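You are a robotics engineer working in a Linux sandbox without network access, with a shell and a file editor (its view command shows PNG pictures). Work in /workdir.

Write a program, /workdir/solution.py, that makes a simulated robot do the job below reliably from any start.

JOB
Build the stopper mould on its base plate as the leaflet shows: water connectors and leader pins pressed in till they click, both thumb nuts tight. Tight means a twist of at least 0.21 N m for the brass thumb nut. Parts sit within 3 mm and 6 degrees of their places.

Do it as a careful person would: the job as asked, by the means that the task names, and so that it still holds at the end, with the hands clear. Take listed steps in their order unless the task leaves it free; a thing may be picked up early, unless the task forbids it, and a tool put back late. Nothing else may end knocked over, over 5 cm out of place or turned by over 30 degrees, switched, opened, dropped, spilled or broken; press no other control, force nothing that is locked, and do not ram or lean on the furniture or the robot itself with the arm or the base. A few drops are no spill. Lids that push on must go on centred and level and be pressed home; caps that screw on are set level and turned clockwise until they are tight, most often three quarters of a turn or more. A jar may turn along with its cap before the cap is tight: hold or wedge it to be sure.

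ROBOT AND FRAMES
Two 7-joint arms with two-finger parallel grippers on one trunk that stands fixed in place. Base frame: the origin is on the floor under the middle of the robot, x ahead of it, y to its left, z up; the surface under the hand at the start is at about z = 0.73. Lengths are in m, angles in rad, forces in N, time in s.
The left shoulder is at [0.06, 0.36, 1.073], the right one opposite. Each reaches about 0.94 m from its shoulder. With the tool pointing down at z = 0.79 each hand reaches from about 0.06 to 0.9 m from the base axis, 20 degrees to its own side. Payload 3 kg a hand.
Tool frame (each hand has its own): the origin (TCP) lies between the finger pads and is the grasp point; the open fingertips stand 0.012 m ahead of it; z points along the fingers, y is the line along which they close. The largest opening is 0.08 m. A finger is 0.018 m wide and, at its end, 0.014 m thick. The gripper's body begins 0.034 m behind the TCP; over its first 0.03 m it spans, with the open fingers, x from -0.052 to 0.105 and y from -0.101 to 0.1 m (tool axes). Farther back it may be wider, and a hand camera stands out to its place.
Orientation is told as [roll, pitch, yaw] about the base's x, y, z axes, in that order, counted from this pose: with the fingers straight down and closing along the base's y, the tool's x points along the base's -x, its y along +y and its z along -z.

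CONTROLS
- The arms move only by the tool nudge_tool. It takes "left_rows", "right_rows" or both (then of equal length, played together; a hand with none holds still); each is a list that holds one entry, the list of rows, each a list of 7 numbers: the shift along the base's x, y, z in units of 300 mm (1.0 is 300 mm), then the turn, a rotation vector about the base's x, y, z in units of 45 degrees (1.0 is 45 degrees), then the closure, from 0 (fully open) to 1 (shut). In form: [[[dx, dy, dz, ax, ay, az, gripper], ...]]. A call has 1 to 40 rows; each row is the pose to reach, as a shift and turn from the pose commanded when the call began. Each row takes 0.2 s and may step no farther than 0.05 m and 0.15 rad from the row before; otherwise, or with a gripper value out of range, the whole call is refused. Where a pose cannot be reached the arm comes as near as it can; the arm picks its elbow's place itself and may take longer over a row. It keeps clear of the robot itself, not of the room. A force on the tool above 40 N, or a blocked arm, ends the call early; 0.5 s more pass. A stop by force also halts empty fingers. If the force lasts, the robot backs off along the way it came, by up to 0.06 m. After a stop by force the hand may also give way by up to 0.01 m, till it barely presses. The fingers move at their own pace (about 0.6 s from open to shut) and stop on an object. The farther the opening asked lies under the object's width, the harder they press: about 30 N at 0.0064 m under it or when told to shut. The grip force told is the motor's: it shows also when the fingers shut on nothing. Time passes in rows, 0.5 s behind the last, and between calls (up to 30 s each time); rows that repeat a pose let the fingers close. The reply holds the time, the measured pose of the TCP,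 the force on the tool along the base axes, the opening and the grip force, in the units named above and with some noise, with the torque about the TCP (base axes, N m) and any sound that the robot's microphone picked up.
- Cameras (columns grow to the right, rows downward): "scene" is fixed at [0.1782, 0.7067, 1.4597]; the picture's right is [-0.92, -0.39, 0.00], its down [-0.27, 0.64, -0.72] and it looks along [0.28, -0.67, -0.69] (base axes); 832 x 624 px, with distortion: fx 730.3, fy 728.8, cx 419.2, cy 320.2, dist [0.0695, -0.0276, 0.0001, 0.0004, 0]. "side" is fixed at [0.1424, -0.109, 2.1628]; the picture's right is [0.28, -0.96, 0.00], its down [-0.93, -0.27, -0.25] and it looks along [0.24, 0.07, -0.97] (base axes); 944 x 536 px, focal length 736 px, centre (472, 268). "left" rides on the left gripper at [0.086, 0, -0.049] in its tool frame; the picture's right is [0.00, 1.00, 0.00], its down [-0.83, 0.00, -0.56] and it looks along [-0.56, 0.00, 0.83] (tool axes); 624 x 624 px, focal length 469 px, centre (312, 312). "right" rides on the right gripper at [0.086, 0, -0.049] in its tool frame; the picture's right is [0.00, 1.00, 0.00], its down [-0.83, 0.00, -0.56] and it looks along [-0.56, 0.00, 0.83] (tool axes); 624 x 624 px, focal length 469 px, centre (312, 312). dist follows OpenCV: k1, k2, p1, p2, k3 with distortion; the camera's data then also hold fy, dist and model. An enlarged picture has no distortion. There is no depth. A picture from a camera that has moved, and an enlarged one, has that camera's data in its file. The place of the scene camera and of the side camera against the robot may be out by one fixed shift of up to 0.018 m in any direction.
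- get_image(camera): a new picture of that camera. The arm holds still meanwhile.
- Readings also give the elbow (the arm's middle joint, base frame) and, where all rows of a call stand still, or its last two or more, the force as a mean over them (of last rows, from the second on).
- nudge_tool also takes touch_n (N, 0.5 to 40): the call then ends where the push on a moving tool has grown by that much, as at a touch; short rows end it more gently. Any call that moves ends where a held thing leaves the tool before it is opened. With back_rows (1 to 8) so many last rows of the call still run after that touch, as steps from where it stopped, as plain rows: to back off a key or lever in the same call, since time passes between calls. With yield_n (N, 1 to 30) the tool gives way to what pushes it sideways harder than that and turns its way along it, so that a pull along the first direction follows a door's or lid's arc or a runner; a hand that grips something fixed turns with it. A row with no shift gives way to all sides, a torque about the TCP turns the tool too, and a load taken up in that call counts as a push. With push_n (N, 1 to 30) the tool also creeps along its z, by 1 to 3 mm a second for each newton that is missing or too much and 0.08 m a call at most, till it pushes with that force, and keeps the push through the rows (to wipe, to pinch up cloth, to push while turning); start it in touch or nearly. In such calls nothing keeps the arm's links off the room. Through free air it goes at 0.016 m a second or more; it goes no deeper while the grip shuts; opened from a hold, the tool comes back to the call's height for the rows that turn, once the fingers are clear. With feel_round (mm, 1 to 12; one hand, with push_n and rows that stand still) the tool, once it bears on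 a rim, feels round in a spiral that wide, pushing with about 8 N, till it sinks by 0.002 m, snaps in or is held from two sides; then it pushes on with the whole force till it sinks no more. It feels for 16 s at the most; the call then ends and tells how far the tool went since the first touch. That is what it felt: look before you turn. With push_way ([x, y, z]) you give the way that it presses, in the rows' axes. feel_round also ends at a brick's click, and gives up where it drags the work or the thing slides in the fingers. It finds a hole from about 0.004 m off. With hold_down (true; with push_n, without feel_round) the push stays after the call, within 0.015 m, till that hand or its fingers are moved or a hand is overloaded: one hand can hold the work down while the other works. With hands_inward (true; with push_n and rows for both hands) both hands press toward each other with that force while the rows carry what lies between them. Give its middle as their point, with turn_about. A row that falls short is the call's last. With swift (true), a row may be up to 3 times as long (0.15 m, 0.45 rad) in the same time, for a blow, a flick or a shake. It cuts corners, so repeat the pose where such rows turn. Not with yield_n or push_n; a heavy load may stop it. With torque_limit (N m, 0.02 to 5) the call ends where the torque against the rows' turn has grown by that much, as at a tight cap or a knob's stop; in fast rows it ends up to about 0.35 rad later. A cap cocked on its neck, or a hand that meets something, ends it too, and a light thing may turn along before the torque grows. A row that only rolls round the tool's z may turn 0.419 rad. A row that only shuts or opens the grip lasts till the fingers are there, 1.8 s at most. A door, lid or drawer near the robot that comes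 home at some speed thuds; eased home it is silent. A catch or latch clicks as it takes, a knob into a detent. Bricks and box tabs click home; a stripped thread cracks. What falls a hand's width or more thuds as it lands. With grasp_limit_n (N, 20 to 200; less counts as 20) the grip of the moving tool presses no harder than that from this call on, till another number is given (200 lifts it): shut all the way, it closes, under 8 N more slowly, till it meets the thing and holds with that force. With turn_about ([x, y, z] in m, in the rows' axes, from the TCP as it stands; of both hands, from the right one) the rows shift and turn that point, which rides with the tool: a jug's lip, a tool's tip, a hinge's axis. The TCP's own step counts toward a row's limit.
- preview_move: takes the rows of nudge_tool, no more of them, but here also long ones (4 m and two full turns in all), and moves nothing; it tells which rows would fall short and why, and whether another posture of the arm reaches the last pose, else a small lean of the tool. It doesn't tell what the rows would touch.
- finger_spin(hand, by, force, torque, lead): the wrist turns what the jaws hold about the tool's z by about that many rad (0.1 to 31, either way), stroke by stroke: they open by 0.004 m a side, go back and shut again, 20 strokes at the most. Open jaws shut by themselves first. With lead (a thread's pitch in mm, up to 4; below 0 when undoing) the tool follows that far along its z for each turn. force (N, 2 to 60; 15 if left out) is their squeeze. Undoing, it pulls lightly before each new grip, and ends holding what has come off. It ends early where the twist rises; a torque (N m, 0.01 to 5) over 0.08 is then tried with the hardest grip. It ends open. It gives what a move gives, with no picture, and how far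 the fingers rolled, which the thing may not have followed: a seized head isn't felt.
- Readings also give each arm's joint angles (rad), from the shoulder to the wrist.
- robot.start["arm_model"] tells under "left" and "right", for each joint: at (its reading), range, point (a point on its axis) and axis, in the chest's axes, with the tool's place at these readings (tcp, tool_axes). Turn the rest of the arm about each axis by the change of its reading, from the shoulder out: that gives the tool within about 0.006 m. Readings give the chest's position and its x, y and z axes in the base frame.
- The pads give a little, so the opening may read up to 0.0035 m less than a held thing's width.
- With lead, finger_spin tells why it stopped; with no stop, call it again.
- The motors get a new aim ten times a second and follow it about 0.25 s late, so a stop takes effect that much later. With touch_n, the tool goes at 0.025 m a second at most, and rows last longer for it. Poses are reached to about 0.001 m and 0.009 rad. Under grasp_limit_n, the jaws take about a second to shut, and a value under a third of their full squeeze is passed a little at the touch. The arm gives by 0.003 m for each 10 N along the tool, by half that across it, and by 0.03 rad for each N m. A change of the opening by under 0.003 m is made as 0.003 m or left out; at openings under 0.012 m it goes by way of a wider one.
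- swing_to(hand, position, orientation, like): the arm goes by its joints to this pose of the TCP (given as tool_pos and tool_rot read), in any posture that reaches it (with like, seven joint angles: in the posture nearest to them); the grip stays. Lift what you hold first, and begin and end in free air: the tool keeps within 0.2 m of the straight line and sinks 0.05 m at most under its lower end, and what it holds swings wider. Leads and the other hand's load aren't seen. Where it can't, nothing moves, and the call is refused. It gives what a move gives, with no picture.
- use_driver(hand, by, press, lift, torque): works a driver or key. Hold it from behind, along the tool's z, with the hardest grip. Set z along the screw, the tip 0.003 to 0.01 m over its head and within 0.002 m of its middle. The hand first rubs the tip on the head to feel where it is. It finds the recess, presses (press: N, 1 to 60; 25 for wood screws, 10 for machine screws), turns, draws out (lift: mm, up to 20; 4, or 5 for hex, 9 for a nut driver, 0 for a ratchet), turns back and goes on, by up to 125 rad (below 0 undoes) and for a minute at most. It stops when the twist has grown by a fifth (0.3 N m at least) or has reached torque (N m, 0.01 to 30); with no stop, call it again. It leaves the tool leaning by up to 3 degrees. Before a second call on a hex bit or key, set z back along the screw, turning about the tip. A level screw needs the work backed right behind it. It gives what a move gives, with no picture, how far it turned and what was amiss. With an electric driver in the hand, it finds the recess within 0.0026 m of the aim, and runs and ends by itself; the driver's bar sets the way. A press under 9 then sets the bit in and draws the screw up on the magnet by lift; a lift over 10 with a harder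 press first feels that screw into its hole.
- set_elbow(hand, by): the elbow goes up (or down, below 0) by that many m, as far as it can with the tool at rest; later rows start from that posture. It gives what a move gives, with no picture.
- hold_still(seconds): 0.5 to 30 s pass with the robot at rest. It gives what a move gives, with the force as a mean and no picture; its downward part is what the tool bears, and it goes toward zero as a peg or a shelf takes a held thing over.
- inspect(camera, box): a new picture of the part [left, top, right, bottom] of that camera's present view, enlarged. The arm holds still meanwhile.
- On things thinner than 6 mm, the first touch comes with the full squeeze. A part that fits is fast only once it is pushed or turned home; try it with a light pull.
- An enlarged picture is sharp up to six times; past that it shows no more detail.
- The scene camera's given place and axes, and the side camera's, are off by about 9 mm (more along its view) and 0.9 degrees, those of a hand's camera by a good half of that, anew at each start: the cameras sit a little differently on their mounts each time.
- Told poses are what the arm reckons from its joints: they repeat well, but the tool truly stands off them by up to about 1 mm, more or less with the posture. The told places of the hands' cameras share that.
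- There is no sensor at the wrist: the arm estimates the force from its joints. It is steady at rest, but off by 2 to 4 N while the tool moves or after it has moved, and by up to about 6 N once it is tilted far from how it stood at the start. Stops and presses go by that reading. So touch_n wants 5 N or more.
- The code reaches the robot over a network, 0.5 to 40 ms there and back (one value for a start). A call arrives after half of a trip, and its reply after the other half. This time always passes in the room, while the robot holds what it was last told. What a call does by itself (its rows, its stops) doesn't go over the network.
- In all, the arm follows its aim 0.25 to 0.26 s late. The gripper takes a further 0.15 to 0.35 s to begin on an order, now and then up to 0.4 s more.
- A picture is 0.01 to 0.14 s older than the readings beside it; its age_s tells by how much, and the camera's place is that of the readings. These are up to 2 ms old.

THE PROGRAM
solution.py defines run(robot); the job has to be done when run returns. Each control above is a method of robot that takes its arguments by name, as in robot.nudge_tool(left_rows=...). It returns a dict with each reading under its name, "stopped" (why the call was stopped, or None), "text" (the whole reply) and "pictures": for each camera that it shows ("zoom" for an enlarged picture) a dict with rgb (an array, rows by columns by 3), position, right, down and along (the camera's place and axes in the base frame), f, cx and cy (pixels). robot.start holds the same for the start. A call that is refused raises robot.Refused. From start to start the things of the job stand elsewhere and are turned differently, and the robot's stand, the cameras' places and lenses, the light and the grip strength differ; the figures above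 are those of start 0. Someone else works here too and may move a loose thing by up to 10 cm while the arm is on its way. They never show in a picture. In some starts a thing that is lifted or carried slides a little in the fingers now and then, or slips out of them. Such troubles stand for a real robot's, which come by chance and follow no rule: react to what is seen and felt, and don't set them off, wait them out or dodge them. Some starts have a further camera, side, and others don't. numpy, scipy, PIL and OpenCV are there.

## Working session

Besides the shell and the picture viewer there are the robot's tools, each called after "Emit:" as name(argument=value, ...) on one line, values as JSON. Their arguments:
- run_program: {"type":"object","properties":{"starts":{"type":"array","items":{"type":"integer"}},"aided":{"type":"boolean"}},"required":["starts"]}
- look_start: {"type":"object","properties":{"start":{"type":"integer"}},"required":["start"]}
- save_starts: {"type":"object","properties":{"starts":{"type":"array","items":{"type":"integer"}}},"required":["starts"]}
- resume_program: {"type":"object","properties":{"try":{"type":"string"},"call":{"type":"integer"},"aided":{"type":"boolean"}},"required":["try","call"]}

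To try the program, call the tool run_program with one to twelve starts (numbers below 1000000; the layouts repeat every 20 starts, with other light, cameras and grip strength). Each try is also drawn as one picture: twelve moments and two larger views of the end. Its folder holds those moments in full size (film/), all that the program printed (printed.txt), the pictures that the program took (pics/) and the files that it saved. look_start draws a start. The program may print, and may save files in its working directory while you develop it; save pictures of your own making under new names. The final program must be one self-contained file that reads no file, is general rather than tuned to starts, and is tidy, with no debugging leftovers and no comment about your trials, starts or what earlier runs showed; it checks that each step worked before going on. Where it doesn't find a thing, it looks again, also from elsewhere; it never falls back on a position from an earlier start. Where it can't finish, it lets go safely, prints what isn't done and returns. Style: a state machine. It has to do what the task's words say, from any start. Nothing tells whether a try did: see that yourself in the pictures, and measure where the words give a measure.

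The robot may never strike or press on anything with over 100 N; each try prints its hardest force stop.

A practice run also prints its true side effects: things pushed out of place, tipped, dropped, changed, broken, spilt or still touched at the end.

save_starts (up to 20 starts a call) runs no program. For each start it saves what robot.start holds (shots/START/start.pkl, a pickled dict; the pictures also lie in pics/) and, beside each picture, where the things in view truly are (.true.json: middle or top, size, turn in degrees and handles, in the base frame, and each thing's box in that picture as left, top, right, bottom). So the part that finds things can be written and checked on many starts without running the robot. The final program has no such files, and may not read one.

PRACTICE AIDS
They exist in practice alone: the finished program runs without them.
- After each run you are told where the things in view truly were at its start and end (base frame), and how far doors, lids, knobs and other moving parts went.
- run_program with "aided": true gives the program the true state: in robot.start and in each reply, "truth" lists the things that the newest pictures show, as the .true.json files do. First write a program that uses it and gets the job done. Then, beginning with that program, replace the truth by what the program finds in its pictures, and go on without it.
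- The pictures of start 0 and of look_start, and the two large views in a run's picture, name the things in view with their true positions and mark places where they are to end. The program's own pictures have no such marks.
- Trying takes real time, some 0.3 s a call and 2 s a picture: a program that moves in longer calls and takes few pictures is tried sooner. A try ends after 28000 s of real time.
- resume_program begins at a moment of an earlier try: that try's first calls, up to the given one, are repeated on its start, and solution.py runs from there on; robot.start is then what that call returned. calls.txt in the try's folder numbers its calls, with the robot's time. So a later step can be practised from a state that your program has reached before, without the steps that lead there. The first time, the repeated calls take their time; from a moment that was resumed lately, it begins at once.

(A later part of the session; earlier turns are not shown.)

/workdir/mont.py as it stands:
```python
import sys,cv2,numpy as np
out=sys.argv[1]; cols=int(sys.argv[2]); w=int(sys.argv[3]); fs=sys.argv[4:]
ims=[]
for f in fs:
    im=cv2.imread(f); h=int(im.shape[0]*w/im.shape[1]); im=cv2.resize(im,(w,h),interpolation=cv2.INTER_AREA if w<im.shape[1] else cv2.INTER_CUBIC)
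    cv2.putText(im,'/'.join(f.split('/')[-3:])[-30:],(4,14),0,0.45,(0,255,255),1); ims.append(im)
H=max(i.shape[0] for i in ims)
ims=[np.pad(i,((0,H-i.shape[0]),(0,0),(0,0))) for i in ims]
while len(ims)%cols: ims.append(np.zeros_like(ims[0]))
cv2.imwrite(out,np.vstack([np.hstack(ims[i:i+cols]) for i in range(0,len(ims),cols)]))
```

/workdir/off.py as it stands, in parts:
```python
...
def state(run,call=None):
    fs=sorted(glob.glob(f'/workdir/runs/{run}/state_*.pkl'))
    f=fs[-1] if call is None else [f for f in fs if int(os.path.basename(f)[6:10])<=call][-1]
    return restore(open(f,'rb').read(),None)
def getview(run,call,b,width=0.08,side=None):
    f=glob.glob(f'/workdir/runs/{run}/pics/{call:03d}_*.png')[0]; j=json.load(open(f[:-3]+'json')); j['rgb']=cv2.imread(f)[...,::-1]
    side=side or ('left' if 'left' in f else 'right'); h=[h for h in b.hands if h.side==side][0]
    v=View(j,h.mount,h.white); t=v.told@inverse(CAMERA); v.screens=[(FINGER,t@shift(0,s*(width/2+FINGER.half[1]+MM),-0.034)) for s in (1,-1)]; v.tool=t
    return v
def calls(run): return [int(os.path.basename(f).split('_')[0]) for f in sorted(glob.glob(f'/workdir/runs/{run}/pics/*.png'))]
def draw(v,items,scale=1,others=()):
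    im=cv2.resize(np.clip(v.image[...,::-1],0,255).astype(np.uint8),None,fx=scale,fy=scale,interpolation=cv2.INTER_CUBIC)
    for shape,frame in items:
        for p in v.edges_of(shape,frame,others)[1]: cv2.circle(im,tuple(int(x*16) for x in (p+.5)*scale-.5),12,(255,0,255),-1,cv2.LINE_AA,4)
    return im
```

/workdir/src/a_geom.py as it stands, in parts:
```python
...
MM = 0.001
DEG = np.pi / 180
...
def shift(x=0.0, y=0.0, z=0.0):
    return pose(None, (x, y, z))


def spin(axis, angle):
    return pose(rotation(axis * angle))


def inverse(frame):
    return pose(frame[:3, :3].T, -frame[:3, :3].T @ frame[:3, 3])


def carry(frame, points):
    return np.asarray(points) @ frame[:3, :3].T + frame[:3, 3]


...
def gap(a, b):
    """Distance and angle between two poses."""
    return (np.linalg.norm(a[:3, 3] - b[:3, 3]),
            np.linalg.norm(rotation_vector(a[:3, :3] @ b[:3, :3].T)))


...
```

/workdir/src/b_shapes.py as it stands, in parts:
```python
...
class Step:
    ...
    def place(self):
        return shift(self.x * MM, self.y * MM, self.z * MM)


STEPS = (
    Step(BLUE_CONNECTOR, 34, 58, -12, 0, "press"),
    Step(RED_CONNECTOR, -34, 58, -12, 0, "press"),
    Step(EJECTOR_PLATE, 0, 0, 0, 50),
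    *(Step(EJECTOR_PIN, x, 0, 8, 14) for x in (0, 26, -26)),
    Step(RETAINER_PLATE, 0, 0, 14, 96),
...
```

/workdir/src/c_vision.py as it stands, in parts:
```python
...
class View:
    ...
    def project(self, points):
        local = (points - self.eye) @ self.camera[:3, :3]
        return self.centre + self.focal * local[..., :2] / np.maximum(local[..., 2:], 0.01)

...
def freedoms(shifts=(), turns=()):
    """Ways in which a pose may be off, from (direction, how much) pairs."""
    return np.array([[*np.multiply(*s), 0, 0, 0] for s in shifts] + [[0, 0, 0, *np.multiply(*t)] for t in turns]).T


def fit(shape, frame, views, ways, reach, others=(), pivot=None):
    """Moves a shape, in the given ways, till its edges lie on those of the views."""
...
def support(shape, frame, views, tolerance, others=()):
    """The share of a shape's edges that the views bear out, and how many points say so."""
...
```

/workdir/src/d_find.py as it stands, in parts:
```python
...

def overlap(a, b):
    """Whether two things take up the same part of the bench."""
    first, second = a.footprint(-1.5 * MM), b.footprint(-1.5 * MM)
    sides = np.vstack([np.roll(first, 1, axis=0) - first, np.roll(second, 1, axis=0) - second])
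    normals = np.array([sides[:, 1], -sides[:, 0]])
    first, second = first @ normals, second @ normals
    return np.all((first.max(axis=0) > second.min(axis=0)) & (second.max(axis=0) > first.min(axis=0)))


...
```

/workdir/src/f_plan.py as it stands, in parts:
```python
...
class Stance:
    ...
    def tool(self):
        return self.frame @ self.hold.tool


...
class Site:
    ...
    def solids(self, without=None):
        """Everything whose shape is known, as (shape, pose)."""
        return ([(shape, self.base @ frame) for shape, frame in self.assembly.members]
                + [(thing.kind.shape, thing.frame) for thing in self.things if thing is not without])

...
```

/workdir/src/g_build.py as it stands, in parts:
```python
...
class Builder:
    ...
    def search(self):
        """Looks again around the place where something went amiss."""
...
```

Emit:
resume_program(try="011_start3", call=448)

```text
start 3: the program ran to its end; ended at 1076 s after 24 calls; force stops 0; side effects: none; picture: runs/014_start3/film.png
truly, at the start (base frame, m): black ejector plate middle [0.384, 0.329, 0.737], turned -92.0 degrees; red retainer plate middle [0.481, 0.297, 0.735], turned 105.0 degrees; silver core plate middle [0.576, 0.347, 0.739], turned -86.0 degrees; blue clamp plate middle [0.736, 0.406, 0.735], turned -93.0 degrees; ejector pin middle [0.64, -0.117, 0.779], turned -90.0 degrees; copper core middle [0.402, -0.049, 0.747], turned -162.0 degrees; ejector pin middle [0.64, -0.162, 0.779], turned -90.0 degrees; copper core middle [0.678, -0.232, 0.747], turned 46.0 degrees; ejector pin middle [0.64, -0.207, 0.779], turned -90.0 degrees; copper core middle [0.413, -0.124, 0.747], turned -166.0 degrees; yellow return spring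 middle [0.617, 0.165, 0.742], turned 94.0 degrees; green riser block middle [0.445, 0.456, 0.755], turned -108.0 degrees; yellow return spring middle [0.379, 0.004, 0.742], turned -170.0 degrees; green riser block middle [0.374, 0.127, 0.755], turned 6.0 degrees; black leader pin middle [0.362, -0.342, 0.738], turned -175.0 degrees; brass thumb nut middle [0.662, 0.065, 0.744], turned -167.0 degrees
truly, at the end (base frame, m): black ejector plate middle [0.51, 0.06, 0.753], turned -90.0 degrees; red retainer plate middle [0.51, 0.06, 0.765], turned 90.0 degrees; silver core plate middle [0.51, 0.06, 0.805], turned -90.0 degrees; blue clamp plate middle [0.51, 0.059, 0.819], turned -90.0 degrees; copper core middle [0.51, 0.034, 0.825], turned -112.0 degrees; ejector pin middle [0.51, 0.086, 0.798], turned -71.0 degrees; copper core middle [0.51, 0.06, 0.825], turned 137.0 degrees; copper core middle [0.51, 0.086, 0.825], turned -136.0 degrees; green riser block middle [0.51, -0.026, 0.771], turned -90.0 degrees; green riser block middle [0.51, 0.146, 0.771], turned -90.0 degrees; black leader pin middle [0.51, 0.01, 0.822], turned 95.0 degrees; brass thumb nut middle [0.51, 0.146, 0.838], turned -140.0 degrees; black leader pin middle [0.518, 0.103, 0.833], turned 80.0 degrees; brass thumb nut middle [0.436, -0.275, 0.744], turned 45.0 degrees; blue water connector middle [0.452, 0.094, 0.755], turned -108.0 degrees; red water connector middle [0.452, 0.026, 0.754], turned 50.0 degrees
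    #452 t=740 finger_spin right {'by': 8, 'torque': 0.3} z=0.8613 F=[-1.4, -0.9, 1.6] w=0.0429 g=0.1  {'fingers rolled': 7.994, 'strokes': 4}
   from 0.8631 [0.12, 0.05, -0.03] [0.5109, 0.1457, 0.8613] [0.001, 0.005, -0.152] 0.972
    #454 t=774 finger_spin right {'by': 8, 'torque': 0.3} z=0.8597 F=[-1.3, -0.2, 0.3] w=0.0424 g=0.1  {'fingers rolled': 7.994, 'strokes': 4}
   from 0.8615 [-0.03, -0.08, 0.0] [0.5111, 0.1456, 0.8597] [-0.007, 0.0, -0.148] 0.981
    #457 t=808 finger_spin right {'by': 8, 'torque': 0.3} z=0.8597 F=[-1.8, 5.2, 1.4] w=0.0421 g=0.2  {'fingers rolled': 7.994, 'strokes': 4}
   from 0.86 [-0.19, 0.02, 0.0] [0.5103, 0.1473, 0.8597] [0.004, -0.004, -0.15] 0.979
    #459 t=863 finger_spin right {'by': 8, 'torque': 0.3} z=0.8603 F=[-0.4, -1.0, 0.8] w=0.0796 g=0.1  {'fingers rolled': 7.994, 'strokes': 4}
   from 0.8571 [0.09, 0.25, 0.09] [0.5108, 0.1455, 0.8603] [0.002, -0.009, -0.114] 0.967
    #462 t=908 finger_spin right {'by': 8, 'torque': 0.3} z=0.8553 F=[-0.5, 1.3, -1.4] w=0.0429 g=0.0 the twist at the wrist rose to the torque asked for {'fingers rolled': 7.418, 'strokes': 5}
   from 0.856 [0.04, -0.03, 0.03] [0.5109, 0.1459, 0.8553] [0.0, 0.002, 0.44] 0.445
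    #464 t=964 finger_spin right {'by': 8, 'torque': 0.4} z=0.8575 F=[-2.2, 0.3, -0.2] w=0.0424 g=0.0  {'fingers rolled': 7.994, 'strokes': 7}
   from 0.856 [-0.18, -0.14, 0.13] [0.5102, 0.1457, 0.8575] [0.0, 0.004, -0.319] 1.159
    #467 t=1001 finger_spin right {'by': 8, 'torque': 0.4} z=0.8573 F=[-0.7, 0.3, 0.9] w=0.0423 g=0.0  {'fingers rolled': 7.994, 'strokes': 4}
   from 0.8556 [-0.23, 0.35, 0.07] [0.5113, 0.1454, 0.8573] [0.002, 0.002, -0.15] 0.99
    #469 t=1039 finger_spin right {'by': 8, 'torque': 0.4} z=0.8567 F=[-0.1, -0.4, 1.1] w=0.0421 g=0.1  {'fingers rolled': 7.994, 'strokes': 4}
   from 0.8558 [0.22, 0.13, 0.09] [0.5097, 0.1458, 0.8567] [0.005, 0.003, -0.146] 0.988
    #472 t=1076 finger_spin right {'by': 8, 'torque': 0.4} z=0.8559 F=[-1.3, -0.3, -0.5] w=0.0421 g=0.1  {'fingers rolled': 7.994, 'strokes': 4}
   from 0.8561 [0.05, -0.06, 0.0] [0.5093, 0.1458, 0.8559] [0.002, -0.005, -0.155] 1.002
```

```bash
cd /workdir; python3 mont.py v/m1.png 5 320 $(ls runs/014_start3/pics/*right.png | tail -5)
```

```text
(no output)
```

View /workdir/v/m1.png

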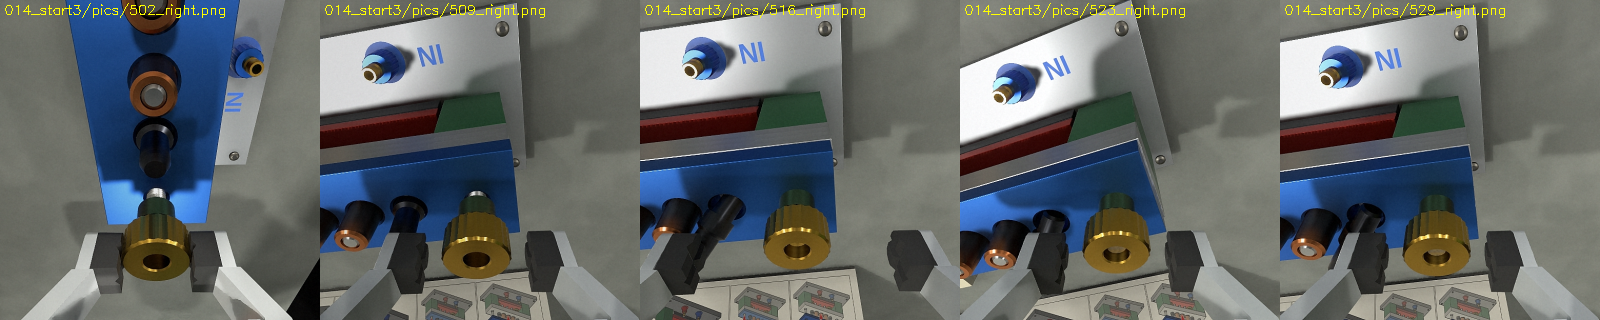

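```bash
cd /workdir && cat > /tmp/t1.py <<'EOF'
exec(open('off.py').read())
b=state('011_start3',448); site=b.site
v=getview('014_start3',502,b,0.027)
base=fit(site.assembly,site.base,[v],freedoms([(X,MM),(Y,MM),(Z,MM)],[(Z,0.003)]),2*MM)
print((base-site.base)[:3,3]*1e3)
st=STEPS[12]
others=[(s,f) for s,f in site.solids() if not (s is st.kind.shape)]
for dz in range(-2,12):
    f=base@st.place@shift(z=dz*MM); print(dz,np.round(support(st.kind.shape,f,[v],0.4*MM,others),2),end=';')
cv2.imwrite('v/m1.png',draw(v,[(st.kind.shape,base@st.place)],2,others)[200:1000,200:800])
EOF
python3 /tmp/t1.py
```

```text
[-0.13 -0.31  0.07]
-2 [ 0.24 46.  ];-1 [ 0.25 46.  ];0 [ 0.27 48.  ];1 [ 0.31 48.  ];2 [  0.31 106.  ];3 [  0.4 108. ];4 [  0.56 108.  ];5 [  0.7 110. ];6 [  0.69 112.  ];7 [  0.54 114.  ];8 [  0.4 116. ];9 [  0.37 116.  ];10 [  0.37 140.  ];11 [  0.37 140.  ];
```

View /workdir/v/m1.png

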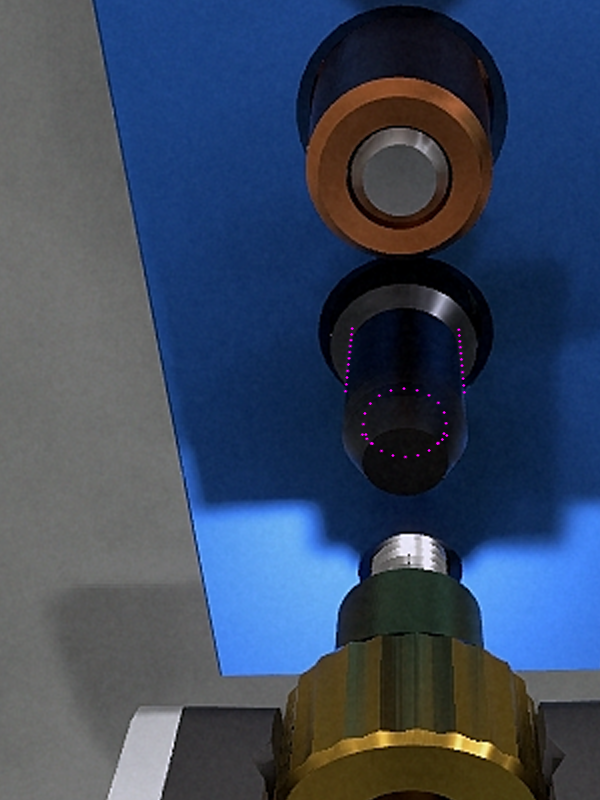

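```bash
cd /workdir && cat >> off.py <<'EOF'
def picno(run,call):
    cs=[int(l.split()[0]) for l in open(f'/workdir/runs/{run}/calls.txt') if l.split()[-1] in('get_image','inspect')]
    ps=[p for p in sorted(set(calls(run))) if p>0]
    return dict(zip(cs[::-1],ps[::-1]))[call]
def view_at(run,call,b,hand,width=0.08):
    return getview(run,picno(run,call),b,width,hand.side)
EOF
python3 - <<'EOF'
import re
p='/workdir/src/d_find.py'; s=open(p).read()
s=s.replace('''def overlap(a, b):''','''def find_in_fingers(shape, frame, tool, view):
    """The pose of a held part, which may have slid or swung between the pads, and its score."""
    x, y, z = tool[:3, :3].T
    ways = freedoms([(x, 2 * MM), (y, MM), (z, 2 * MM)], [(x, 0.01), (y, 0.05), (z, 0.01)])

    def merit(option, tolerance):
        distance, angle = gap(option, frame)
        return support(shape, option, [view], tolerance)[0] - 4 * distance - 0.15 * angle

    slides = itertools.product(np.arange(-9, 10, 3) * MM, np.arange(-6, 13, 3) * MM, np.arange(-30, 31, 5) * DEG)
    starts = [tool @ shift(dx, 0, dz) @ spin(Y, swing) @ inverse(tool) @ frame for dx, dz, swing in slides]
    starts = [frame, *sorted(starts, key=lambda option: -merit(option, 1.2 * MM))[:12]]
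    found = max((fit(shape, start, [view], ways, 3 * MM, pivot=tool[:3, 3]) for start in starts),
                key=lambda option: merit(option, 0.4 * MM))
    return found, support(shape, found, [view], 0.4 * MM)[0]


def overlap(a, b):''')
open(p,'w').write(s)
EOF
cat > /tmp/t2.py <<'EOF'
exec(open('off.py').read())
import re
run='011_start3'; rng=np.random.default_rng(0)
lines=open(f'runs/{run}/printed.txt').read()
for c in map(int,re.findall(r'#(\d+) held',lines)):
    b=state(run,c); f=sorted(glob.glob(f'runs/{run}/state_*.pkl')); 
    ho=any(re.search(r'hand_over',x) and 0<=c-int(x.split('_')[-3] if 'hand_over' in x else 0)<8 for x in f)
    if ho: continue
    h=b.carrier; v=view_at(run,c,b,h,h.width); shape=b.thing.kind.shape
    t=time.time(); f0,s0=find_in_fingers(shape,v.tool@b.held,v.tool,v); t=time.time()-t
    out=f"{c} {b.thing.kind.name[:14]:14s} {s0:.2f} t={t:.1f} d={((inverse(v.tool)@f0)[:3,3]-b.held[:3,3])*1e3}"
    for k in range(2):
        pert=shift(rng.uniform(-6,6)*MM,0,rng.uniform(-9,3)*MM)@spin(Y,rng.uniform(-20,20)*DEG)
        f1,s1=find_in_fingers(shape,v.tool@pert@b.held,v.tool,v)
        d,a=gap(f0,f1); out+=f" | {s1:.2f} {d*1e3:.1f} {np.degrees(np.arccos(min(1,f0[:3,2]@f1[:3,2]))):.1f}"
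    print(out)
EOF
python3 /tmp/t2.py
```

```text
126 red connector  0.78 t=0.7 d=[-3.01  0.24  4.69] | 0.79 0.5 0.5 | 0.78 0.4 0.5
144 black ejector  0.77 t=0.7 d=[-0.43  0.93 -0.28] | 0.77 0.0 0.0 | 0.77 0.0 0.0
161 ejector pin    0.74 t=0.7 d=[-0.15  0.08 -0.39] | 0.73 0.5 0.3 | 0.75 0.0 0.1
178 ejector pin    0.55 t=0.7 d=[-0.15  0.46 -0.36] | 0.57 29.2 20.0 | 0.51 3.0 4.6
195 ejector pin    0.74 t=0.7 d=[-0.77  0.3   0.8 ] | 0.67 11.9 8.3 | 0.74 0.1 0.1
213 red retainer p 0.85 t=0.7 d=[ 0.27  1.12 -0.18] | 0.85 0.0 0.0 | 0.85 0.0 0.0
230 return spring  0.74 t=0.9 d=[ 1.31  0.75 -1.39] | 0.74 0.1 0.0 | 0.74 0.2 0.1
248 return spring  0.71 t=0.9 d=[ 0.17 -0.16 -1.13] | 0.71 0.2 0.3 | 0.72 0.1 0.2
265 riser block    0.90 t=0.5 d=[-0.75 -0.25 -0.09] | 0.91 0.0 0.0 | 0.91 0.0 0.0
283 riser block    0.90 t=0.5 d=[-0.83  0.34 -0.08] | 0.90 0.0 0.0 | 0.90 0.0 0.0
300 silver core pl 0.77 t=0.7 d=[-0.51  0.29  0.06] | 0.77 0.0 0.0 | 0.77 0.0 0.0
327 leader pin     0.64 t=0.7 d=[-0.09  0.2  -0.88] | 0.63 0.8 0.5 | 0.60 4.0 19.7
356 leader pin     0.66 t=0.7 d=[-0.01  0.34 -1.21] | 0.66 0.2 0.3 | 0.55 3.5 18.3
374 copper core    0.85 t=0.7 d=[ 0.09  0.16 -0.93] | 0.85 0.0 0.0 | 0.85 0.0 0.0
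392 copper core    0.80 t=0.7 d=[-0.19  1.12 -0.28] | 0.80 0.2 0.3 | 0.57 11.8 3.3
410 copper core    0.83 t=0.7 d=[-0.22 -0.11 -0.51] | 0.83 0.4 0.8 | 0.83 0.1 0.0
428 blue clamp pla 0.81 t=0.8 d=[-0.33  0.22 -0.36] | 0.81 0.0 0.0 | 0.81 0.0 0.0
446 thumb nut      0.73 t=0.7 d=[ 0.24 -0.35 -0.7 ] | 0.73 0.1 0.1 | 0.73 0.0 0.1
467 thumb nut      0.72 t=0.7 d=[ 0.09  0.81 -0.38] | 0.72 0.0 0.0 | 0.71 0.1 0.1
```

```bash
cd /workdir && cat > /tmp/t3.py <<'EOF'
exec(open('off.py').read())
run='011_start3'; ims=[]
for c,c2 in ((126,128),(327,329),(230,232),(374,376),(178,180),(446,448)):
    b=state(run,c2); h=b.carrier; v=view_at(run,c,b,h,h.width); shape=b.thing.kind.shape
    f=v.tool@b.held
    p=v.project(carry(f,Z*shape.height/2)); S=3
    for items in ([],[(shape,f)]):
        im=draw(v,items,S); x,y=(p*S).astype(int); y=min(y,624*S-280); ims.append(im[y-280:y+280,x-200:x+200] if c!=446 else cv2.resize(im[y-420:y+280,x-250:x+250],(400,560)))
cv2.imwrite('v/m1.png',np.vstack([np.hstack(ims[i:i+4]) for i in (0,4,8)]))
EOF
python3 /tmp/t3.py
```

```text
(no output)
```

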